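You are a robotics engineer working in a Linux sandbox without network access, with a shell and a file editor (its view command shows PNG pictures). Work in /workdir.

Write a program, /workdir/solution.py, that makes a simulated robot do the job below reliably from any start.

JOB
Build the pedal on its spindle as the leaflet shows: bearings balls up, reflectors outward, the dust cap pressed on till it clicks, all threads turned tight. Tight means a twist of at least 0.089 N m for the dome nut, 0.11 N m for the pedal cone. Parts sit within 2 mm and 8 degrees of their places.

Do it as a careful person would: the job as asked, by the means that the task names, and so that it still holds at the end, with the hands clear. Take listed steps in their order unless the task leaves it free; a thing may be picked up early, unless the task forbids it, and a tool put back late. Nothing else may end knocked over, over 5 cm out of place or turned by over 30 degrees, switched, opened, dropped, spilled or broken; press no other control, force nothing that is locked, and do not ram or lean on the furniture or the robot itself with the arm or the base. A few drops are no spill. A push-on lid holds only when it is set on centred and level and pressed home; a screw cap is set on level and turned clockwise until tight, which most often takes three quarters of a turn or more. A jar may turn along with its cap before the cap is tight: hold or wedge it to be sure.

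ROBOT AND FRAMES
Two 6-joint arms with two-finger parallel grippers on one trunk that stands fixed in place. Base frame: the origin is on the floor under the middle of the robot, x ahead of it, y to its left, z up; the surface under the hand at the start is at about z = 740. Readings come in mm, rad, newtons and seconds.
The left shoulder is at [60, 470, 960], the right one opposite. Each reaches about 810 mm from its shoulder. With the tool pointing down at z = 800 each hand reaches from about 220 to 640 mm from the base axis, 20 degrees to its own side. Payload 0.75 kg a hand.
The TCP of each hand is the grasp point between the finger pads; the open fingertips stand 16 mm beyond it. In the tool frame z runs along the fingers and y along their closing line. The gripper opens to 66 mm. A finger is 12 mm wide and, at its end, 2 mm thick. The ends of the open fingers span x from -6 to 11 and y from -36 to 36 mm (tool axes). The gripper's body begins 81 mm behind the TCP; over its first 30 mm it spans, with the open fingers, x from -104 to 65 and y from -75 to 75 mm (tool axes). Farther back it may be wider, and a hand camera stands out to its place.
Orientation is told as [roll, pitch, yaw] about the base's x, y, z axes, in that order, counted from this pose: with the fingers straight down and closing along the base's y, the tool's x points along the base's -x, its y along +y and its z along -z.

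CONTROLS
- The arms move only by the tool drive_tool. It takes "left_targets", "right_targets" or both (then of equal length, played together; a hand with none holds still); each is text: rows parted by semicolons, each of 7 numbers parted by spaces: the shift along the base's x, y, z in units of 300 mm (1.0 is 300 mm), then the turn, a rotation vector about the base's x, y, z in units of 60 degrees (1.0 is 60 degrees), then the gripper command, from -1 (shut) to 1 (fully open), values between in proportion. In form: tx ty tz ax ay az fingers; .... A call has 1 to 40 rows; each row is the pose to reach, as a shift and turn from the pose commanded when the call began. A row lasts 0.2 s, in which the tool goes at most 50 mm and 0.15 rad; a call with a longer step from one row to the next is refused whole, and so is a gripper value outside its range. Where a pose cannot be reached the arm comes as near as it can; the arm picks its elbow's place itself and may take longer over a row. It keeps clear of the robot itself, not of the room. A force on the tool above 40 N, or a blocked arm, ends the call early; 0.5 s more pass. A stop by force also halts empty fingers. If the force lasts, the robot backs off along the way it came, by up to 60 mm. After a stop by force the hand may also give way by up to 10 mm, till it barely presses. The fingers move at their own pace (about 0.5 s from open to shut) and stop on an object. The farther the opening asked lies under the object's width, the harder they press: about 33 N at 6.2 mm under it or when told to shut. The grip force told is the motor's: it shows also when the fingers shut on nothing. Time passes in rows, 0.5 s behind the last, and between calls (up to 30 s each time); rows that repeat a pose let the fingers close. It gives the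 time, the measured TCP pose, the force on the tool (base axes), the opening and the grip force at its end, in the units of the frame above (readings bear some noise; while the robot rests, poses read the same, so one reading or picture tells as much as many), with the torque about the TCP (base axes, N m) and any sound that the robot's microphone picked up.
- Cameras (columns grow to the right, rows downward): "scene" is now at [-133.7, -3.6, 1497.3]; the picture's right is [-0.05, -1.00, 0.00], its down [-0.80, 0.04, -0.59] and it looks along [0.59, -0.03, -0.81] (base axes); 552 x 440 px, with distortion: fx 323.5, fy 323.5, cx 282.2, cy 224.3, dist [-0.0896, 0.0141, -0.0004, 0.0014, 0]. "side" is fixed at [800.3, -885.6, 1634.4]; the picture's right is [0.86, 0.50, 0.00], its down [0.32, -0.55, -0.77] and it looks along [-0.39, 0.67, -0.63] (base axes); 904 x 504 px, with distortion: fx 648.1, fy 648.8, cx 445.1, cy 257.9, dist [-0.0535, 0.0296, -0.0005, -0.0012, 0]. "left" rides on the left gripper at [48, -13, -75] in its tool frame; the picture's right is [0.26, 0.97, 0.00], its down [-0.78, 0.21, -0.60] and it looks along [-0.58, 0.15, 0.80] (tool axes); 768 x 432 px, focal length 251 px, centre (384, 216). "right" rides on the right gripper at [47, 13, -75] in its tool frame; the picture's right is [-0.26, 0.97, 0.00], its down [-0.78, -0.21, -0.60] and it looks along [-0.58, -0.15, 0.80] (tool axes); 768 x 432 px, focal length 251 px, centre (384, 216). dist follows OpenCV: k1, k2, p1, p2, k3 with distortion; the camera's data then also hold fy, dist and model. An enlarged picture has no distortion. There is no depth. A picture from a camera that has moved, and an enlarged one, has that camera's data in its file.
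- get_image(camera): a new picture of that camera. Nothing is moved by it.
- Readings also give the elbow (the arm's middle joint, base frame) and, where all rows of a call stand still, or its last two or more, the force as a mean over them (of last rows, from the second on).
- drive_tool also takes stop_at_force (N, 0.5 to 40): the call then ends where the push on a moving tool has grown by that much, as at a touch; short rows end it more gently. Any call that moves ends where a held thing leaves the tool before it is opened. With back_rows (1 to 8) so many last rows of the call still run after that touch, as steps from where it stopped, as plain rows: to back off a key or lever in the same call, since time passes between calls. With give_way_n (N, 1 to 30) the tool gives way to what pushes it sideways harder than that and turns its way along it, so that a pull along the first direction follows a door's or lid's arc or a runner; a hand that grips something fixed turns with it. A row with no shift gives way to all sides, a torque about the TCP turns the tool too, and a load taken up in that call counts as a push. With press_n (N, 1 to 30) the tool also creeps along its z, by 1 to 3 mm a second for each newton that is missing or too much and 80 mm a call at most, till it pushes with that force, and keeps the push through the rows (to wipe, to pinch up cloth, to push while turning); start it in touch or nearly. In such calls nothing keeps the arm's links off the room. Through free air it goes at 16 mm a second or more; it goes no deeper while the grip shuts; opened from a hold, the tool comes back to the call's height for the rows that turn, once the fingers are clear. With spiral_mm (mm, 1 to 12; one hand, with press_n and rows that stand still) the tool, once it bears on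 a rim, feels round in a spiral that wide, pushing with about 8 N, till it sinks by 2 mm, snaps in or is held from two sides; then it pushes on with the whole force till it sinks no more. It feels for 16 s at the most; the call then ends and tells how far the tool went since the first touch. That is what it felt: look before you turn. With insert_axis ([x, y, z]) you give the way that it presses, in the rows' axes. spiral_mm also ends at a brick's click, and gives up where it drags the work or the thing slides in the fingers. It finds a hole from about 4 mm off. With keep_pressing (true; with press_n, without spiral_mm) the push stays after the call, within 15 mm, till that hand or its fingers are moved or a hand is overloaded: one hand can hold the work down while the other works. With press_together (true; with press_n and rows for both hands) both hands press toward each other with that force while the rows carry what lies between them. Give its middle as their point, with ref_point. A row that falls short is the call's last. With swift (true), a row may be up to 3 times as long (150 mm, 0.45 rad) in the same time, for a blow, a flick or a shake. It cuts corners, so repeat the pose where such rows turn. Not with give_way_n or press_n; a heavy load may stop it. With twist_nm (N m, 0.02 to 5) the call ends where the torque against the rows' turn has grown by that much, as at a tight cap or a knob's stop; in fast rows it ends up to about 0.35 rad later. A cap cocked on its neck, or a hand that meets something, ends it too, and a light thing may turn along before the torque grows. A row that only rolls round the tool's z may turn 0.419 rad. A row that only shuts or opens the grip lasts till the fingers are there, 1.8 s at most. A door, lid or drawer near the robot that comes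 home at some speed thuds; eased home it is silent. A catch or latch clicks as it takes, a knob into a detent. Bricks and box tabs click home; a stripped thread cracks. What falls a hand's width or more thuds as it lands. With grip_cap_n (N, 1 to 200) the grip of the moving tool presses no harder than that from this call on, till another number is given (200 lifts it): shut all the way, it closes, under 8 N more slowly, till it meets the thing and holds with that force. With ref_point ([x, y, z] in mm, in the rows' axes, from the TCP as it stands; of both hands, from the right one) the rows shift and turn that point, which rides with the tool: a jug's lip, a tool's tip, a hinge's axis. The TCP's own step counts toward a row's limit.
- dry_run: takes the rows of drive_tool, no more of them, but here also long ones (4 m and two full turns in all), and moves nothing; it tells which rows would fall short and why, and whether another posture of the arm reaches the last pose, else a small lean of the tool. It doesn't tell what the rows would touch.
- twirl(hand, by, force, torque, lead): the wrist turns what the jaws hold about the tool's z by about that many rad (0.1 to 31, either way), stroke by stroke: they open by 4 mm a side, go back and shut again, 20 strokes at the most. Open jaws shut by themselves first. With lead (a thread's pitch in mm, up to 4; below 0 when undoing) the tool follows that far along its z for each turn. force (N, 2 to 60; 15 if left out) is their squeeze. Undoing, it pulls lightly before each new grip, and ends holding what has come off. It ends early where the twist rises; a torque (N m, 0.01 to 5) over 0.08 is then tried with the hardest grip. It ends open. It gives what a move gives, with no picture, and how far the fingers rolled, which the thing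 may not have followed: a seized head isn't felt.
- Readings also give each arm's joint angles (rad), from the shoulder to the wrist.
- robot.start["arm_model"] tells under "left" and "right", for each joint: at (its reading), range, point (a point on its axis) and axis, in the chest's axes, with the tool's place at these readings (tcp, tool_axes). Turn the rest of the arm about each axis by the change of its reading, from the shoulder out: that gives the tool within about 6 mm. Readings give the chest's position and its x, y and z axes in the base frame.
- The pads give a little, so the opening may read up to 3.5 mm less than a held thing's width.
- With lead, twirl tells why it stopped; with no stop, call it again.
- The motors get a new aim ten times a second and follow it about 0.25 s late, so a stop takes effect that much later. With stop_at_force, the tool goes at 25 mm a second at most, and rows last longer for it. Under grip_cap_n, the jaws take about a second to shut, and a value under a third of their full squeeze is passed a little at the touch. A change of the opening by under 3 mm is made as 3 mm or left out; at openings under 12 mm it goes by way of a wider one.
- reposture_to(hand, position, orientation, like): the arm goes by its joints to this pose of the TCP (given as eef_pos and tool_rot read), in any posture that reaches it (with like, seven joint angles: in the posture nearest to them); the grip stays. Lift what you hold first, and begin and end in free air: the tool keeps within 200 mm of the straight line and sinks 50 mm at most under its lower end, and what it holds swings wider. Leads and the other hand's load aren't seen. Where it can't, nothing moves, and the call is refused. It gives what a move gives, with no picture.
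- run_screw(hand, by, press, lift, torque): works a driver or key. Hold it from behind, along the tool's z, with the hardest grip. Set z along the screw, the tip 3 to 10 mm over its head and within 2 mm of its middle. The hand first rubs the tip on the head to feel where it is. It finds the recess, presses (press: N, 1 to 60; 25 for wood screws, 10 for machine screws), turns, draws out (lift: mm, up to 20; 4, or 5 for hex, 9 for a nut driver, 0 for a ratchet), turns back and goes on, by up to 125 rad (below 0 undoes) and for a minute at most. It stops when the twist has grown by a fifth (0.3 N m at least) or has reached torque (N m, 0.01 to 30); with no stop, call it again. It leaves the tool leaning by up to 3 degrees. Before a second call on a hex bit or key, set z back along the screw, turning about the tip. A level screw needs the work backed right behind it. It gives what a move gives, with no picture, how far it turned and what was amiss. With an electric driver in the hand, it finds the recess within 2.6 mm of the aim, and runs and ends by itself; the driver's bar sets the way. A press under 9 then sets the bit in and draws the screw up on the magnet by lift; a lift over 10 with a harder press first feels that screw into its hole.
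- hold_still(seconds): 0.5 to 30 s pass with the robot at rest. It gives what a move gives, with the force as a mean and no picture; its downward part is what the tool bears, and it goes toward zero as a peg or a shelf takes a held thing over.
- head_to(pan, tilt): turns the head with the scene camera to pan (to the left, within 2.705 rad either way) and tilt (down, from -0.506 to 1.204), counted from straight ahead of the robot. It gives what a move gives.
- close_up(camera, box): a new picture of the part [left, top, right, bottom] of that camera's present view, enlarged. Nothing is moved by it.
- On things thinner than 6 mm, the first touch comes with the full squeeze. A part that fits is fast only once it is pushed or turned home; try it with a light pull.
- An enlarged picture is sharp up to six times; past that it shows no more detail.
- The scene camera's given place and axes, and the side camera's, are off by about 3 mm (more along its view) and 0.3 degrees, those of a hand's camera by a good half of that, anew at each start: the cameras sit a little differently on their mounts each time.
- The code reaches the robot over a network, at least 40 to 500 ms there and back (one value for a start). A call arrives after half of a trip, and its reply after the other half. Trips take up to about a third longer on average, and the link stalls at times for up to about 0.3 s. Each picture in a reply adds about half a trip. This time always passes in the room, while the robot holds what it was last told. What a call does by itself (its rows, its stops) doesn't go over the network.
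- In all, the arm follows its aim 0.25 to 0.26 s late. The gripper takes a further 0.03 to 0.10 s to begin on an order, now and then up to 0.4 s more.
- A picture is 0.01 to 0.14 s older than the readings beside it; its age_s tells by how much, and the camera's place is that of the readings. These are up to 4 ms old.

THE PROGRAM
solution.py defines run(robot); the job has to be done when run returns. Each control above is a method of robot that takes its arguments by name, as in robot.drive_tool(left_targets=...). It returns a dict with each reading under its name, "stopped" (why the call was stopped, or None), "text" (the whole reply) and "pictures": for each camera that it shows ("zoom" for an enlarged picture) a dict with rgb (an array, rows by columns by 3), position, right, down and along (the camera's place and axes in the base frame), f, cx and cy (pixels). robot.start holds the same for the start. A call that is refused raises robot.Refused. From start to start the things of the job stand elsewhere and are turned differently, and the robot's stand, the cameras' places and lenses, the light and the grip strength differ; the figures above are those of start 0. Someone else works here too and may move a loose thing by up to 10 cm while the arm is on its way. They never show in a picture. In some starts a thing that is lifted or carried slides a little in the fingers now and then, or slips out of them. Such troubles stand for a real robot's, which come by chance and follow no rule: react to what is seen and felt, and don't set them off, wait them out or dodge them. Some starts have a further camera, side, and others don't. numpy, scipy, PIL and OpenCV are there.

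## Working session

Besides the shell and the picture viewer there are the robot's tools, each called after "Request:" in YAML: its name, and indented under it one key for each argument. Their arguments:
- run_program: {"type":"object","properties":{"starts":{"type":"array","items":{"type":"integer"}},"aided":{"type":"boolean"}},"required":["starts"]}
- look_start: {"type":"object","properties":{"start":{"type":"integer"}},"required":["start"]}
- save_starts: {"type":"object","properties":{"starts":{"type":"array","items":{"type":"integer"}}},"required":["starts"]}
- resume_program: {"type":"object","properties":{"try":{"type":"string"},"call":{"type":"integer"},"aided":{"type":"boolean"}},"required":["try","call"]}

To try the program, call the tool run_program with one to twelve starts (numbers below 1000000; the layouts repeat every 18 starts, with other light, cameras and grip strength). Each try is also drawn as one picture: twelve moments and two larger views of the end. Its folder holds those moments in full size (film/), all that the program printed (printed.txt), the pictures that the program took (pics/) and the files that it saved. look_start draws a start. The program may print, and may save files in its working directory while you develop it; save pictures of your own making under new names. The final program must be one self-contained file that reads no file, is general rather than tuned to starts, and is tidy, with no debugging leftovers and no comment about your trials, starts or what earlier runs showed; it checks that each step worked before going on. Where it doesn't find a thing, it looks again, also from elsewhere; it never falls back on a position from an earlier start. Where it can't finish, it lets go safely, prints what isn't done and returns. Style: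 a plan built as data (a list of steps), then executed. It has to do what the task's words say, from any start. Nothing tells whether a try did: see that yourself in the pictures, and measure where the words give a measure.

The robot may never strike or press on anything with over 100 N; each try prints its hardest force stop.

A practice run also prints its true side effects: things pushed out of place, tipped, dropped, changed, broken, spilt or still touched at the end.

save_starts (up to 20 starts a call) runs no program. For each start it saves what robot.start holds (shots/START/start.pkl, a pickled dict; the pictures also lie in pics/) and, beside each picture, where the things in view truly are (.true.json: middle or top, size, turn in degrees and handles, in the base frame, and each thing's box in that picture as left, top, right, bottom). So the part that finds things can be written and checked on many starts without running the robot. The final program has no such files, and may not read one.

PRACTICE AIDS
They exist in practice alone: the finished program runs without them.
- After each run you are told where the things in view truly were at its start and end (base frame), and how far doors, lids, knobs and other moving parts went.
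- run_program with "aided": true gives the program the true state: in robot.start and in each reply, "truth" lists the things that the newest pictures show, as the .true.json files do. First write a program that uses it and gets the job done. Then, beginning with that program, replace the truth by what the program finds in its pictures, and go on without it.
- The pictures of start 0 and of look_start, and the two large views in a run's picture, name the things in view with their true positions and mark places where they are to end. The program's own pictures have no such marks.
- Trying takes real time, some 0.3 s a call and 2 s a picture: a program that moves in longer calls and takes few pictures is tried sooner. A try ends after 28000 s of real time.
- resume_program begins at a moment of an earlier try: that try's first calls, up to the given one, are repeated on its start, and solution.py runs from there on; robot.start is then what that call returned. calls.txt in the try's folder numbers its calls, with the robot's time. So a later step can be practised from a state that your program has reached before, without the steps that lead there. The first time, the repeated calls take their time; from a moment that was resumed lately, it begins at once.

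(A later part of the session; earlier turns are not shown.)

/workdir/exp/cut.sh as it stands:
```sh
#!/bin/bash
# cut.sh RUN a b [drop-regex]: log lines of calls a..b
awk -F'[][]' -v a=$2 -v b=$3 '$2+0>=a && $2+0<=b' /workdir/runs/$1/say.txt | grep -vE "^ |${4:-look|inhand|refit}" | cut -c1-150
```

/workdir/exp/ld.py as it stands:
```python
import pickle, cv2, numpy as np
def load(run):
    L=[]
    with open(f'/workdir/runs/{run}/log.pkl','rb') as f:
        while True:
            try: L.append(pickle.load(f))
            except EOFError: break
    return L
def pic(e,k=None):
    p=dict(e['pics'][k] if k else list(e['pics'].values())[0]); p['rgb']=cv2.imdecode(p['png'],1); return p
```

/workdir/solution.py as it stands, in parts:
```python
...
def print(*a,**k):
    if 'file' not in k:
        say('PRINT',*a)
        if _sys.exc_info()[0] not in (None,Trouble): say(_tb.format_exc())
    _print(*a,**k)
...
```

Request:
run_program:
  starts: [1,2,3,4,5,7,11,13]
  aided: true

```text
start 1: the program ran to its end; ended at 1849 s after 1641 calls; force stops 1, the hardest at 40 N; side effects: none; picture: runs/039_start1/film.png
truly, at the start (base frame, mm): pedal spindle middle [522.0, -14.0, 805.0], turned -58.0 degrees; blue seal middle [370.0, -141.0, 758.0], turned -102.0 degrees; pedal bearing middle [358.0, -197.0, 760.0], turned -102.0 degrees; studded end plate middle [642.0, 215.0, 785.0], turned -9.0 degrees; pedal barrel middle [528.0, 149.0, 782.0], turned -177.0 degrees; rubber tread block middle [509.0, 237.0, 782.0], turned 75.0 degrees; amber reflector middle [457.0, -298.0, 779.0], turned -102.0 degrees; rubber tread block middle [473.0, 177.0, 782.0], turned -170.0 degrees; amber reflector middle [447.0, -345.0, 779.0], turned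 -102.0 degrees; outer end plate middle [479.0, 298.0, 762.0], turned -104.0 degrees; pedal washer middle [346.0, -255.0, 759.0], turned -102.0 degrees; pedal washer middle [335.0, -309.0, 759.0], turned -102.0 degrees; pedal bearing middle [405.0, -262.0, 760.0], turned -102.0 degrees; dome nut middle [456.0, -229.0, 756.0], turned 90.0 degrees; dome nut middle [400.0, -203.0, 756.0], turned -46.0 degrees; pedal cone middle [310.0, -201.0, 744.0], turned -75.0 degrees
truly, at the end (base frame, mm): pedal spindle middle [358.0, -12.0, 805.0], turned -55.0 degrees; blue seal middle [358.0, -12.0, 775.0], turned -84.0 degrees; pedal bearing middle [358.0, -12.0, 780.0], turned -94.0 degrees; studded end plate middle [358.0, -12.0, 823.0], turned -56.0 degrees; pedal barrel middle [358.0, -12.0, 818.0], turned 157.0 degrees; rubber tread block middle [339.0, 15.0, 818.0], turned 122.0 degrees; amber reflector middle [379.0, -47.0, 821.0], turned -57.0 degrees; rubber tread block middle [376.0, -40.0, 818.0], turned -57.0 degrees; amber reflector middle [332.0, 89.0, 746.0], turned 160.0 degrees; outer end plate middle [358.0, -12.0, 855.0], turned -56.0 degrees; pedal washer middle [375.0, -39.0, 855.0], turned -87.0 degrees; pedal washer middle [339.0, 14.0, 855.0], turned -108.0 degrees; pedal bearing middle [358.0, -12.0, 857.0], turned -92.0 degrees; dome nut middle [340.0, 14.0, 863.0], turned 140.0 degrees; dome nut middle [375.0, -39.0, 863.0], turned 93.0 degrees; pedal cone middle [358.0, -12.0, 865.0], turned 119.0 degrees
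fit the second reflector: stopped in row 2 (right hand): the force on the tool passed its limit at 40 N (the readings are from after the stop); the commanded pose is now the measured one
fit the second reflector: no way to take the reflector was found
The pedal is built.

start 2: the program ran to its end; ended at 526 s after 353 calls; force stops 0; side effects: none; picture: runs/039_start2/film.png
truly, at the start (base frame, mm): pedal spindle middle [525.0, -39.0, 805.0], turned 69.0 degrees; blue seal middle [378.0, -158.0, 758.0], turned -101.0 degrees; pedal bearing middle [367.0, -214.0, 760.0], turned -101.0 degrees; studded end plate middle [614.0, 316.0, 791.0], turned 103.0 degrees; pedal barrel middle [532.0, 225.0, 782.0], turned -135.0 degrees; rubber tread block middle [571.0, 128.0, 782.0], turned 143.0 degrees; amber reflector middle [467.0, -315.0, 779.0], turned -101.0 degrees; rubber tread block middle [527.0, 164.0, 782.0], turned -44.0 degrees; amber reflector middle [458.0, -362.0, 779.0], turned -101.0 degrees; outer end plate middle [503.0, 286.0, 762.0], turned -106.0 degrees; pedal washer middle [356.0, -273.0, 759.0], turned -101.0 degrees; pedal washer middle [346.0, -327.0, 759.0], turned -101.0 degrees; pedal bearing middle [415.0, -279.0, 760.0], turned -101.0 degrees; dome nut middle [461.0, -233.0, 756.0], turned 105.0 degrees; dome nut middle [493.0, -278.0, 756.0], turned 17.0 degrees; pedal cone middle [301.0, -326.0, 750.0], turned 81.0 degrees
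truly, at the end (base frame, mm): pedal spindle middle [312.0, -6.0, 805.0], turned 68.0 degrees; blue seal middle [312.0, -6.0, 775.0], turned -20.0 degrees; pedal bearing middle [312.0, -5.0, 780.0], turned -77.0 degrees; studded end plate middle [551.0, 224.0, 763.0], turned 143.0 degrees; pedal barrel middle [532.0, 225.0, 782.0], turned -133.0 degrees; rubber tread block middle [571.0, 128.0, 782.0], turned 143.0 degrees; amber reflector middle [467.0, -315.0, 779.0], turned -101.0 degrees; rubber tread block middle [527.0, 164.0, 782.0], turned -44.0 degrees; amber reflector middle [458.0, -362.0, 779.0], turned -101.0 degrees; outer end plate middle [503.0, 285.0, 762.0], turned -106.0 degrees; pedal washer middle [356.0, -273.0, 759.0], turned -101.0 degrees; pedal washer middle [345.0, -327.0, 759.0], turned -101.0 degrees; pedal bearing middle [415.0, -280.0, 760.0], turned -101.0 degrees; dome nut middle [461.0, -233.0, 756.0], turned 105.0 degrees; dome nut middle [492.0, -278.0, 756.0], turned 17.0 degrees; pedal cone middle [301.0, -326.0, 750.0], turned 81.0 degrees
fit the studded plate: stopped in row 7 (left hand): the held thing left the tool; the commanded pose is now the measured one
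fit the studded plate: no way to take the studded plate was found
fit the studded plate: no way to take the studded plate was found
fit the studded plate: no way to take the studded plate was found
fit the studded plate: no way to take the studded plate was found
fit the studded plate: no way to take the studded plate was found
fit the studded plate: no way to take the studded plate was found
Not done: fit the studded plate; fit the barrel; fit the first tread block; fit the second tread block; fit the first reflector; fit the second reflector; fit the outer plate; fit the first washer; fit the second washer; screw on the first dome nut; screw on the second dome nut; fit the outer bearing; screw on the cone; press on the dust cap

start 3: the program ran to its end; ended at 2144 s after 1727 calls; force stops 0; side effects: none; picture: runs/039_start3/film.png
truly, at the start (base frame, mm): pedal spindle middle [457.0, -59.0, 805.0], turned 179.0 degrees; blue seal middle [443.0, -171.0, 758.0], turned -83.0 degrees; pedal bearing middle [450.0, -228.0, 760.0], turned -83.0 degrees; studded end plate middle [610.0, 89.0, 780.0], turned 79.0 degrees; pedal barrel middle [408.0, 196.0, 782.0], turned -152.0 degrees; rubber tread block middle [476.0, 241.0, 782.0], turned -8.0 degrees; amber reflector middle [576.0, -293.0, 779.0], turned -83.0 degrees; rubber tread block middle [465.0, 166.0, 782.0], turned -40.0 degrees; amber reflector middle [582.0, -340.0, 779.0], turned -83.0 degrees; outer end plate middle [384.0, 292.0, 762.0], turned -81.0 degrees; pedal washer middle [458.0, -287.0, 759.0], turned -83.0 degrees; pedal washer middle [464.0, -342.0, 759.0], turned -83.0 degrees; pedal bearing middle [515.0, -275.0, 760.0], turned -83.0 degrees; dome nut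 middle [510.0, -185.0, 756.0], turned 15.0 degrees; dome nut middle [545.0, -262.0, 756.0], turned -175.0 degrees; pedal cone middle [512.0, -393.0, 744.0], turned -77.0 degrees
truly, at the end (base frame, mm): pedal spindle middle [344.0, -5.0, 805.0], turned 178.0 degrees; blue seal middle [343.0, -5.0, 775.0], turned -60.0 degrees; pedal bearing middle [343.0, -5.0, 780.0], turned -60.0 degrees; studded end plate middle [344.0, -5.0, 822.0], turned -1.0 degrees; pedal barrel middle [344.0, -4.0, 818.0], turned 175.0 degrees; rubber tread block middle [311.0, -4.0, 818.0], turned -179.0 degrees; amber reflector middle [302.0, -4.0, 821.0], turned -179.0 degrees; rubber tread block middle [377.0, -5.0, 818.0], turned -4.0 degrees; amber reflector middle [385.0, -6.0, 821.0], turned 176.0 degrees; outer end plate middle [343.0, -5.0, 855.0], turned -2.0 degrees; pedal washer middle [311.0, -4.0, 855.0], turned -66.0 degrees; pedal washer middle [376.0, -6.0, 855.0], turned -45.0 degrees; pedal bearing middle [344.0, -5.0, 857.0], turned -61.0 degrees; dome nut middle [376.0, -5.0, 863.0], turned 138.0 degrees; dome nut middle [312.0, -4.0, 863.0], turned -76.0 degrees; pedal cone middle [344.0, -5.0, 865.0], turned -24.0 degrees
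fit the studded plate: stopped in row 4 (left hand): the held thing left the tool; the commanded pose is now the measured one
fit the second reflector: the reflector would not go on
fit the second reflector: the reflector is not in its seat
fit the second reflector: no way to take the reflector was found
The pedal is built.

start 4: the program ran to its end; ended at 2325 s after 1761 calls; force stops 0; side effects: none; picture: runs/039_start4/film.png
truly, at the start (base frame, mm): pedal spindle middle [434.0, -35.0, 805.0], turned 154.0 degrees; blue seal middle [324.0, -164.0, 758.0], turned -88.0 degrees; pedal bearing middle [326.0, -221.0, 760.0], turned -88.0 degrees; studded end plate middle [518.0, 292.0, 785.0], turned 149.0 degrees; pedal barrel middle [387.0, 261.0, 782.0], turned 116.0 degrees; rubber tread block middle [377.0, 174.0, 782.0], turned -156.0 degrees; amber reflector middle [446.0, -296.0, 779.0], turned -88.0 degrees; rubber tread block middle [334.0, 132.0, 782.0], turned -90.0 degrees; amber reflector middle [448.0, -344.0, 779.0], turned -88.0 degrees; outer end plate middle [335.0, 289.0, 762.0], turned -90.0 degrees; pedal washer middle [328.0, -281.0, 759.0], turned -88.0 degrees; pedal washer middle [330.0, -336.0, 759.0], turned -88.0 degrees; pedal bearing middle [387.0, -274.0, 760.0], turned -88.0 degrees; dome nut middle [460.0, -244.0, 756.0], turned 164.0 degrees; dome nut middle [358.0, -178.0, 756.0], turned 33.0 degrees; pedal cone middle [296.0, -386.0, 750.0], turned -67.0 degrees
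truly, at the end (base frame, mm): pedal spindle middle [331.0, 9.0, 805.0], turned 153.0 degrees; blue seal middle [331.0, 9.0, 775.0], turned 153.0 degrees; pedal bearing middle [331.0, 9.0, 780.0], turned -47.0 degrees; studded end plate middle [331.0, 9.0, 822.0], turned 154.0 degrees; pedal barrel middle [331.0, 9.0, 818.0], turned 88.0 degrees; rubber tread block middle [360.0, -6.0, 818.0], turned -27.0 degrees; amber reflector middle [293.0, 26.0, 821.0], turned -25.0 degrees; rubber tread block middle [301.0, 23.0, 818.0], turned 156.0 degrees; amber reflector middle [368.0, -10.0, 821.0], turned -27.0 degrees; outer end plate middle [331.0, 9.0, 855.0], turned -27.0 degrees; pedal washer middle [302.0, 23.0, 855.0], turned -51.0 degrees; pedal washer middle [360.0, -5.0, 855.0], turned -76.0 degrees; pedal bearing middle [331.0, 9.0, 857.0], turned -56.0 degrees; dome nut middle [302.0, 23.0, 863.0], turned -80.0 degrees; dome nut middle [359.0, -6.0, 863.0], turned 64.0 degrees; pedal cone middle [331.0, 9.0, 865.0], turned 177.0 degrees
fit the first reflector: the reflector is not in its seat
fit the first reflector: no way to take the reflector was found
The pedal is built.

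start 5: the program did not end by itself; ended at 7010 s after 2811 calls; force stops 0; side effects: pedal cone is still touched; picture: runs/039_start5/film.png
truly, at the start (base frame, mm): pedal spindle middle [477.0, 121.0, 805.0], turned -22.0 degrees; blue seal middle [467.0, -68.0, 758.0], turned -77.0 degrees; pedal bearing middle [480.0, -123.0, 760.0], turned -77.0 degrees; studded end plate middle [584.0, 470.0, 785.0], turned 47.0 degrees; pedal barrel middle [491.0, 278.0, 782.0], turned 11.0 degrees; rubber tread block middle [499.0, 322.0, 782.0], turned -117.0 degrees; amber reflector middle [612.0, -175.0, 779.0], turned -77.0 degrees; rubber tread block middle [464.0, 371.0, 782.0], turned 103.0 degrees; amber reflector middle [623.0, -221.0, 779.0], turned -77.0 degrees; outer end plate middle [411.0, 428.0, 762.0], turned -81.0 degrees; pedal washer middle [494.0, -182.0, 759.0], turned -77.0 degrees; pedal washer middle [506.0, -235.0, 759.0], turned -77.0 degrees; pedal bearing middle [550.0, -163.0, 760.0], turned -77.0 degrees; dome nut middle [579.0, -138.0, 756.0], turned -100.0 degrees; dome nut middle [522.0, -92.0, 756.0], turned 27.0 degrees; pedal cone middle [608.0, -269.0, 750.0], turned 7.0 degrees
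truly, at the end (base frame, mm): pedal spindle middle [416.0, 90.0, 805.0], turned -23.0 degrees; blue seal middle [416.0, 90.0, 775.0], turned -54.0 degrees; pedal bearing middle [415.0, 90.0, 780.0], turned -21.0 degrees; studded end plate middle [415.0, 90.0, 822.0], turned 156.0 degrees; pedal barrel middle [415.0, 90.0, 818.0], turned -5.0 degrees; rubber tread block middle [385.0, 104.0, 818.0], turned 158.0 degrees; amber reflector middle [453.0, 74.0, 821.0], turned -25.0 degrees; rubber tread block middle [446.0, 77.0, 818.0], turned -25.0 degrees; amber reflector middle [378.0, 107.0, 821.0], turned -21.0 degrees; outer end plate middle [415.0, 90.0, 855.0], turned -24.0 degrees; pedal washer middle [444.0, 77.0, 855.0], turned -144.0 degrees; pedal washer middle [386.0, 103.0, 855.0], turned 16.0 degrees; pedal bearing middle [415.0, 90.0, 857.0], turned -132.0 degrees; dome nut middle [386.0, 103.0, 863.0], turned 76.0 degrees; dome nut middle [445.0, 77.0, 863.0], turned -39.0 degrees; pedal cone middle [415.0, 91.0, 864.0], turned -32.0 degrees
screw on the cone: the cone would not turn tight
screw on the cone: the cone would not turn tight
screw on the cone: the cone would not turn tight
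screw on the cone: the cone would not turn tight
screw on the cone: the cone would not turn tight

start 7: the program ran to its end; ended at 1992 s after 1446 calls; force stops 2, the hardest at 40 N; side effects: none; picture: runs/039_start7/film.png
truly, at the start (base frame, mm): pedal spindle middle [443.0, 10.0, 805.0], turned -102.0 degrees; blue seal middle [403.0, -135.0, 758.0], turned -87.0 degrees; pedal bearing middle [406.0, -192.0, 760.0], turned -87.0 degrees; studded end plate middle [605.0, 296.0, 749.0], turned -80.0 degrees; pedal barrel middle [453.0, 211.0, 782.0], turned 36.0 degrees; rubber tread block middle [450.0, 271.0, 782.0], turned -88.0 degrees; amber reflector middle [526.0, -266.0, 779.0], turned -87.0 degrees; rubber tread block middle [447.0, 159.0, 782.0], turned 27.0 degrees; amber reflector middle [529.0, -314.0, 779.0], turned -87.0 degrees; outer end plate middle [400.0, 314.0, 762.0], turned -90.0 degrees; pedal washer middle [408.0, -252.0, 759.0], turned -87.0 degrees; pedal washer middle [411.0, -307.0, 759.0], turned -87.0 degrees; pedal bearing middle [467.0, -244.0, 760.0], turned -87.0 degrees; dome nut middle [521.0, -227.0, 756.0], turned -28.0 degrees; dome nut middle [470.0, -126.0, 756.0], turned -26.0 degrees; pedal cone middle [546.0, -354.0, 749.0], turned -13.0 degrees
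truly, at the end (base frame, mm): pedal spindle middle [298.0, 3.0, 805.0], turned -106.0 degrees; blue seal middle [298.0, 3.0, 775.0], turned 16.0 degrees; pedal bearing middle [298.0, 3.0, 780.0], turned -36.0 degrees; studded end plate middle [298.0, 3.0, 822.0], turned 74.0 degrees; pedal barrel middle [298.0, 4.0, 818.0], turned 12.0 degrees; rubber tread block middle [289.0, -28.0, 818.0], turned -106.0 degrees; amber reflector middle [286.0, -36.0, 821.0], turned -106.0 degrees; rubber tread block middle [307.0, 35.0, 818.0], turned 72.0 degrees; amber reflector middle [309.0, 43.0, 821.0], turned -108.0 degrees; outer end plate middle [298.0, 3.0, 855.0], turned -107.0 degrees; pedal washer middle [289.0, -28.0, 855.0], turned -36.0 degrees; pedal washer middle [308.0, 34.0, 855.0], turned -48.0 degrees; pedal bearing middle [298.0, 3.0, 858.0], turned -45.0 degrees; dome nut middle [289.0, -27.0, 863.0], turned 54.0 degrees; dome nut middle [307.0, 34.0, 863.0], turned 54.0 degrees; pedal cone middle [298.0, 3.0, 865.0], turned -110.0 degrees
fit the first reflector: the reflector is not in its seat
fit the first reflector: no way to take the reflector was found
fit the second reflector: the reflector is not in its seat
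fit the second reflector: no way to take the reflector was found
The pedal is built.

start 11: the program ran to its end; ended at 1707 s after 1395 calls; force stops 1, the hardest at 40 N; side effects: none; picture: runs/039_start11/film.png
truly, at the start (base frame, mm): pedal spindle middle [419.0, 78.0, 805.0], turned 149.0 degrees; blue seal middle [334.0, -63.0, 758.0], turned -92.0 degrees; pedal bearing middle [332.0, -120.0, 760.0], turned -92.0 degrees; studded end plate middle [557.0, 352.0, 780.0], turned 87.0 degrees; pedal barrel middle [483.0, 235.0, 782.0], turned 73.0 degrees; rubber tread block middle [426.0, 345.0, 782.0], turned -78.0 degrees; amber reflector middle [446.0, -205.0, 779.0], turned -92.0 degrees; rubber tread block middle [415.0, 233.0, 782.0], turned 4.0 degrees; amber reflector middle [444.0, -253.0, 779.0], turned -92.0 degrees; outer end plate middle [372.0, 380.0, 762.0], turned -92.0 degrees; pedal washer middle [330.0, -180.0, 759.0], turned -92.0 degrees; pedal washer middle [328.0, -235.0, 759.0], turned -92.0 degrees; pedal bearing middle [389.0, -178.0, 760.0], turned -92.0 degrees; dome nut middle [467.0, -111.0, 756.0], turned -75.0 degrees; dome nut middle [406.0, -129.0, 756.0], turned 63.0 degrees; pedal cone middle [338.0, -286.0, 750.0], turned -4.0 degrees
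truly, at the end (base frame, mm): pedal spindle middle [335.0, 54.0, 805.0], turned 170.0 degrees; blue seal middle [335.0, 54.0, 775.0], turned -99.0 degrees; pedal bearing middle [335.0, 54.0, 780.0], turned -75.0 degrees; studded end plate middle [335.0, 55.0, 822.0], turned 169.0 degrees; pedal barrel middle [335.0, 55.0, 818.0], turned 32.0 degrees; rubber tread block middle [303.0, 61.0, 818.0], turned 170.0 degrees; amber reflector middle [295.0, 63.0, 821.0], turned -11.0 degrees; rubber tread block middle [368.0, 49.0, 818.0], turned -12.0 degrees; amber reflector middle [376.0, 48.0, 821.0], turned -12.0 degrees; outer end plate middle [335.0, 55.0, 855.0], turned -11.0 degrees; pedal washer middle [303.0, 60.0, 855.0], turned -54.0 degrees; pedal washer middle [367.0, 48.0, 855.0], turned -10.0 degrees; pedal bearing middle [335.0, 55.0, 857.0], turned -40.0 degrees; dome nut middle [367.0, 49.0, 863.0], turned 7.0 degrees; dome nut middle [304.0, 61.0, 863.0], turned 6.0 degrees; pedal cone middle [335.0, 54.0, 865.0], turned -132.0 degrees
fit the seal: stopped in row 17 (left hand): the force on the tool passed its limit at 40 N (the readings are from after the stop); the commanded pose is now the measured one
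fit the second reflector: the reflector is not in its seat
fit the second reflector: no way to take the reflector was found
The pedal is built.

start 13: the program ran to its end; ended at 1117 s after 741 calls; force stops 0; side effects: none; picture: runs/039_start13/film.png
truly, at the start (base frame, mm): pedal spindle middle [454.0, 6.0, 805.0], turned -137.0 degrees; blue seal middle [372.0, -154.0, 758.0], turned -88.0 degrees; pedal bearing middle [374.0, -211.0, 760.0], turned -88.0 degrees; studded end plate middle [551.0, 288.0, 785.0], turned -144.0 degrees; pedal barrel middle [369.0, 160.0, 782.0], turned 86.0 degrees; rubber tread block middle [432.0, 166.0, 782.0], turned 6.0 degrees; amber reflector middle [493.0, -288.0, 779.0], turned -88.0 degrees; rubber tread block middle [491.0, 162.0, 782.0], turned -2.0 degrees; amber reflector middle [494.0, -336.0, 779.0], turned -88.0 degrees; outer end plate middle [377.0, 300.0, 762.0], turned -88.0 degrees; pedal washer middle [375.0, -271.0, 759.0], turned -88.0 degrees; pedal washer middle [377.0, -326.0, 759.0], turned -88.0 degrees; pedal bearing middle [434.0, -265.0, 760.0], turned -88.0 degrees; dome nut middle [498.0, -254.0, 756.0], turned 27.0 degrees; dome nut middle [453.0, -218.0, 756.0], turned 127.0 degrees; pedal cone middle [509.0, -392.0, 744.0], turned -31.0 degrees
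truly, at the end (base frame, mm): pedal spindle middle [318.0, -9.0, 805.0], turned -137.0 degrees; blue seal middle [319.0, -9.0, 853.0], turned -165.0 degrees; pedal bearing middle [374.0, -211.0, 760.0], turned -88.0 degrees; studded end plate middle [551.0, 288.0, 785.0], turned -144.0 degrees; pedal barrel middle [369.0, 160.0, 782.0], turned 86.0 degrees; rubber tread block middle [432.0, 166.0, 782.0], turned 6.0 degrees; amber reflector middle [493.0, -288.0, 779.0], turned -88.0 degrees; rubber tread block middle [491.0, 162.0, 782.0], turned -2.0 degrees; amber reflector middle [494.0, -336.0, 779.0], turned -88.0 degrees; outer end plate middle [377.0, 300.0, 762.0], turned -88.0 degrees; pedal washer middle [375.0, -271.0, 759.0], turned -88.0 degrees; pedal washer middle [377.0, -326.0, 759.0], turned -88.0 degrees; pedal bearing middle [434.0, -265.0, 760.0], turned -88.0 degrees; dome nut middle [498.0, -254.0, 756.0], turned 27.0 degrees; dome nut middle [453.0, -218.0, 756.0], turned 127.0 degrees; pedal cone middle [509.0, -392.0, 744.0], turned -31.0 degrees
fit the seal: the seal does not sit right in the fingers
fit the seal: max() iterable argument is empty
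fit the seal: the seal was not found
fit the seal: the seal was not found
fit the seal: the seal was not found
fit the seal: the seal was not found
fit the seal: the seal was not found
Not done: fit the seal; fit the inner bearing; fit the studded plate; fit the barrel; fit the first tread block; fit the second tread block; fit the first reflector; fit the second reflector; fit the outer plate; fit the first washer; fit the second washer; screw on the first dome nut; screw on the second dome nut; fit the outer bearing; screw on the cone; press on the dust cap
```

```bash
cd /workdir; python3 exp/st.py 039 | grep -v "no way\|was not found\|would not turn" | cut -c1-140; grep -h "===== 17" runs/039*/say.txt
```

```text
039_start1 L1 1641 13 74 75 99 72 56 40 58 72 144 58 45 35 119 499 45 103 34 BUILT
    [29] stopped in row 7 (left hand): the held thing left the tool
    [52] stopped in row 7 (left hand): the held thing left the tool
    [77] stopped in row 7 (right hand): the held thing left the tool
    [669] stopped in row 1 (right hand): the held thing left the tool
    [673] stopped in row 2 (right hand): the force on the tool passed its limit at 40 N 
    [673] fit the second reflector: stopped in row 2 (right hand): the force on the tool passed its limit at 40 N 
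    BAD [1502]   SEATED 0.4 from 6 bearing 0.73 [0.1 0.3 0.3 -1.1 0.5 0.0] TRUE [0 0 118] tilt 6 yaw -36
039_start2 L2 353 14 71 69 86 113 
    [261] heard: thud | stopped in row 7 (left hand): the held thing left the tool
    [261] TROUBLE stopped in row 7 (left hand): the held thing left the tool
    [261] fit the studded plate: stopped in row 7 (left hand): the held thing left the tool
    [353] Not done: fit the studded plate; fit the barrel; fit the first tread block; fit the second tread block; fit the first reflec
039_start3 L3 1727 14 41 72 96 142 49 58 42 68 416 47 64 37 196 169 52 100 64 BUILT
    [289] stopped in row 4 (left hand): the held thing left the tool
    [289] TROUBLE stopped in row 4 (left hand): the held thing left the tool
    [289] fit the studded plate: stopped in row 4 (left hand): the held thing left the tool
    [892] fit the second reflector: the reflector would not go on
    [969] fit the second reflector: the reflector is not in its seat
039_start4 L4 1761 12 45 64 134 66 79 69 42 128 73 54 43 52 205 450 65 123 57 BUILT
    [29] stopped in row 1 (left hand): the held thing left the tool
    [610] fit the first reflector: the reflector is not in its seat
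039_start5 L5 2811 13 21 49 135 72 81 36 54 137 104 41 56 58 202 137 79 1536 
    [1190] stopped in row 1 (left hand): the held thing left the tool
039_start7 L7 1446 16 52 52 108 97 60 42 56 92 93 49 47 46 149 308 53 80 46 BUILT
    [546] fit the first reflector: the reflector is not in its seat
    [639] fit the second reflector: the reflector is not in its seat
    [802] stopped in row 1 (right hand): the force on the tool passed its limit at 40 N 
    [804] stopped in row 1 (right hand): the force on the tool passed its limit at 40 N 
039_start11 L11 1395 14 1 69 76 57 57 45 69 33 110 46 44 55 173 266 59 170 51 BUILT
    [17] stopped in row 17 (left hand): the force on the tool passed its limit at 40 N 
    [17] fit the seal: stopped in row 17 (left hand): the force on the tool passed its limit at 40 N 
    [502] fit the second reflector: the reflector is not in its seat
039_start13 L13 741 13 65 663 
    [29] stopped in row 5 (right hand): the held thing left the tool
    [49] stopped in row 7 (right hand): the held thing left the tool
    [119] fit the seal: the seal does not sit right in the fingers
    [133] fit the seal: max() iterable argument is empty
    ValueError: max() iterable argument is empty
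    [741] Not done: fit the seal; fit the inner bearing; fit the studded plate; fit the barrel; fit the first tread block; fit the sec
    BAD [143]   SEATED 4.5 from 95 seal 0.40 [-0.8 -0.1 -4.5 -0.5 0.1 -0.0] TRUE [1 0 113] tilt 25 yaw -28
[1607] ===== 17 press on the dust cap real 4781 cpu 123
[1344] ===== 17 press on the dust cap real 3912 cpu 131
[1663] ===== 17 press on the dust cap real 4657 cpu 146
[1704] ===== 17 press on the dust cap real 5859 cpu 129
[1400] ===== 17 press on the dust cap real 4818 cpu 144
```

```bash
cd /workdir/exp && python3 - <<'E'
from dev import *
import collections
for r in ('039_start5','039_start4'):
    L=load(r); T=collections.Counter(); N=collections.Counter()
    for a,b in zip(L,L[1:]): T[b['call']]+=b['real']-a['real']; N[b['call']]+=1
    print(r,round(L[-1]['real']),{k:(N[k],round(T[k])) for k in T})
E
ls -l --time-style=full-iso ../runs/039_start5/solution.py ../runs/039_start5/say.txt ../runs/038_start8/say.txt | cut -c25-; cd ..; exp/cut.sh 039_start13 95 133 "look|settle" | cut -c1-140
```

```text
039_start5 27999 {'reposture_to': (63, 54), 'head_to': (1, 1), 'get_image': (331, 218), 'close_up': (381, 392), 'drive_tool': (2035, 27333)}
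039_start4 5947 {'reposture_to': (44, 36), 'head_to': (1, 1), 'get_image': (227, 153), 'close_up': (263, 291), 'drive_tool': (1226, 5466)}
   7682 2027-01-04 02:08:03.163414678 +0000 ../runs/038_start8/say.txt
 153982 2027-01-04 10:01:38.446382021 +0000 ../runs/039_start5/say.txt
 126992 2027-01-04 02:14:58.461323800 +0000 ../runs/039_start5/solution.py
[96]   inhand seal 0.69 [-0.1 0.0 0.2 -0.5 -0.2 0.0] at [7.4 0.0 14.4]
[96]   >> off seat [-2.2 1.5 116.4 0.8 0.1 0.4] gates [95.3, 81.8] TRUE [-1 1 151] tilt 1 yaw -30
[97]   glide [-0.1 1.2 1.6 0.2 0.1 0.1] F [-2 -5 3] 23.1
[100]   inhand seal 0.70 [-0.0 -0.0 0.1 -0.0 -0.2 0.0] at [7.3 -0.0 14.5]
[100]   >> off seat [0.3 -0.1 97.1 0.3 -0.6 -0.3] gates [95.3, 81.8] TRUE [0 0 132] tilt 1 yaw -31
[104]   inhand seal 0.72 [-0.0 -0.1 -0.2 0.7 -0.5 -0.0] at [7.3 -0.1 14.3]
[104]   >> off seat [-0.3 0.3 90.9 -0.3 -1.3 -0.6] gates [95.3, 81.8] TRUE [1 0 126] tilt 1 yaw -31
[105]   glide [-0.0 -0.3 -2.9 0.0 0.1 0.1] F [-1 1 8] 23.1
[111]   inhand seal 0.69 [0.0 0.0 -0.1 0.2 0.1 -0.0] at [7.3 -0.0 14.2]
[111]   >> off seat [0.3 0.8 84.7 0.0 0.1 0.0] gates [95.3, 81.8] TRUE [1 1 120] tilt 0 yaw -30
[115]   inhand seal 0.66 [0.0 -0.0 0.0 -0.1 0.7 0.0] at [7.3 -0.1 14.2]
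[115]   >> off seat [0.2 0.3 79.4 -0.6 0.9 -0.1] gates [95.3, 81.8] TRUE [1 0 114] tilt 1 yaw -30
[116]   glide [-1.0 -1.1 -7.5 -0.4 0.6 -0.3] F [-2 -3 18] 23.1 push 2 z 109.6
[117]   glide [0.5 0.5 5.6 0.2 -0.6 0.2] F [0 -5 -16] 22.8
[119]   inhand seal 0.14 [-1.6 0.0 -1.0 -1.4 1.1 0.1] at [5.7 -0.0 13.2]
[119]   inhand seal 0.29 [-1.0 -0.5 -2.0 1.1 6.1 -0.1] at [6.2 -0.6 12.2]
[119] TROUBLE the seal does not sit right in the fingers
[119] PRINT fit the seal: the seal does not sit right in the fingers
[119] RECOVER 1 TRUE [1 0 113] tilt 25 yaw -28
[120]   fingers 32.0 -> 31.7 0.2N [-0.7 0.3 -0.3 -0.1 0.1 -0.0]
[121]   glide [-0.2 -0.8 -0.3 -0.0 -0.2 -0.1] F [6 13 -4] 31.7
[122]   travel [300 -480 1010] miss [-2 0 1 0 0 -0] cpu 0.0
[123]   bands [-0.2 -4.2 -0.1 0.7 -1.7 -2.0 0.8 1.5 1.9 0.7 1.1 -1.7]
[126] TRACK [0 0 0] [0 0 0] [0 0 0] jig at [318 -8] -137 [([318.0, -9.0], -137.0)] [0.63, 0.5, 0.67]
[127]   bands [-0.2 -4.2 -0.1 0.7 -1.7 -2.0 0.8 1.5 1.9 0.7 1.1 -1.7]
[128]   travel [317 -8 909] miss [1 1 1 0 -0 0] cpu 0.0
[130]   refit seal 0.43 [-0.7 1.0 -2.5 -0.2 0.1 -0.0]
[130]   refit seal 0.19 [-0.4 1.1 -1.0 -0.6 -0.1 -0.0]
[130]   refit seal 0.17 [-0.2 0.7 0.1 -0.3 -0.2 0.0]
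[130]   refit seal 0.17 [0.1 -0.0 0.3 0.6 -0.1 0.0]
[130]   refit seal 0.16 [0.0 -0.2 -0.7 0.2 0.3 -0.0]
[130]   refit seal 0.13 [-0.0 -0.2 -0.9 -0.2 0.2 -0.0]
[130]   refit seal 0.09 [0.1 -0.1 -0.2 -0.1 0.3 -0.0]
[130]   refit seal 0.08 [0.0 -0.1 -0.2 -0.1 -0.3 -0.0]
[130]   refit seal 0.07 [0.2 0.1 0.7 -0.1 0.0 -0.0]
[130]   refit seal 0.09 [0.2 0.3 1.2 0.4 -0.2 0.0]
[130]   refit seal 0.08 [0.0 -0.1 -0.3 0.0 0.2 -0.0]
[130]   refit seal 0.09 [-0.2 -0.3 -1.9 0.1 0.0 0.0]
[130]   refit seal 0.09 [-0.0 -0.1 -0.6 0.1 -0.1 0.0]
[130]   refit seal 0.08 [0.1 -0.1 0.2 0.1 0.3 -0.0]
[130]   refit seal 0.08 [0.3 -0.1 2.0 0.6 -0.2 0.0]
[130]   refit seal 0.09 [0.1 -0.2 0.4 -0.3 0.2 0.0]
[130]   refit seal 0.07 [-0.0 -0.3 -1.1 -0.3 0.1 0.0]
[130]   refit seal 0.08 [0.2 -0.2 0.5 -0.4 0.7 0.0]
[130]   refit seal 0.07 [-0.1 -0.3 -1.1 0.4 -0.2 0.0]
[130]   refit seal 0.07 [0.1 -0.2 0.0 0.4 -0.0 -0.0]
[130]   refit seal 0.06 [-0.2 -0.4 -2.2 0.0 0.2 -0.0]
[130]   refit seal 0.08 [-0.1 -0.1 -0.6 0.1 -0.2 0.0]
[130]   refit seal 0.04 [0.3 -0.2 2.0 0.1 -0.1 -0.0]
[130]   refit seal 0.12 [0.3 0.4 3.3 1.1 -0.9 0.0]
[130]   refit seal 0.25 [0.4 0.1 3.4 -0.6 1.2 0.0]
[130]   refit seal 0.26 [0.2 -0.1 1.5 -0.5 0.5 0.0]
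[130]   refit seal 0.35 [0.3 0.4 2.6 -0.7 1.8 0.0]
[130]   refit seal 0.33 [0.0 0.3 0.3 -0.4 0.4 -0.0]
[130]   refit seal 0.32 [-0.2 0.2 -2.1 -0.0 -0.1 0.0]
[130]   refit seal 0.27 [-0.6 0.1 -3.4 1.1 -3.4 -0.0]
[130]   refit seal 0.14 [-0.0 -0.4 -0.2 1.9 -0.6 0.0]
[130]   refit seal 0.14 [-0.3 -0.5 -2.8 1.9 -0.9 -0.0]
[130]   refit seal 0.05 [0.1 0.1 1.5 -0.2 0.2 0.0]
[130]   SEATED 2.6 from 95 seal 0.43 [-0.7 1.0 -2.5 -0.2 0.1 -0.0] TRUE [1 0 113] tilt 25 yaw -28
[131]   glide [0.3 1.2 -0.8 -0.2 0.2 0.2] F [7 13 -3] 31.7
[133] PRINT fit the seal: max() iterable argument is empty
[133] Traceback (most recent call last):
[133] RECOVER 2 TRUE [1 0 113] tilt 25 yaw -28
```

```bash
cd /workdir && wc -l src/*.py && ls runs | tail -20
```

```text
   127 src/10_geometry.py
   233 src/20_shape.py
   246 src/25_models.py
   271 src/30_fit.py
   359 src/40_arm.py
   131 src/45_finding.py
   168 src/50_bench.py
   248 src/60_planning.py
   539 src/70_skills.py
    60 src/80_plan.py
  2382 total
029_start0
029_start10
029_start8
030_start8
031_start8
032_start8
033_start8
034_start8
035_start8
036_start8
037_start8
038_start8
039_start1
039_start11
039_start13
039_start2
039_start3
039_start4
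039_start5
039_start7
```

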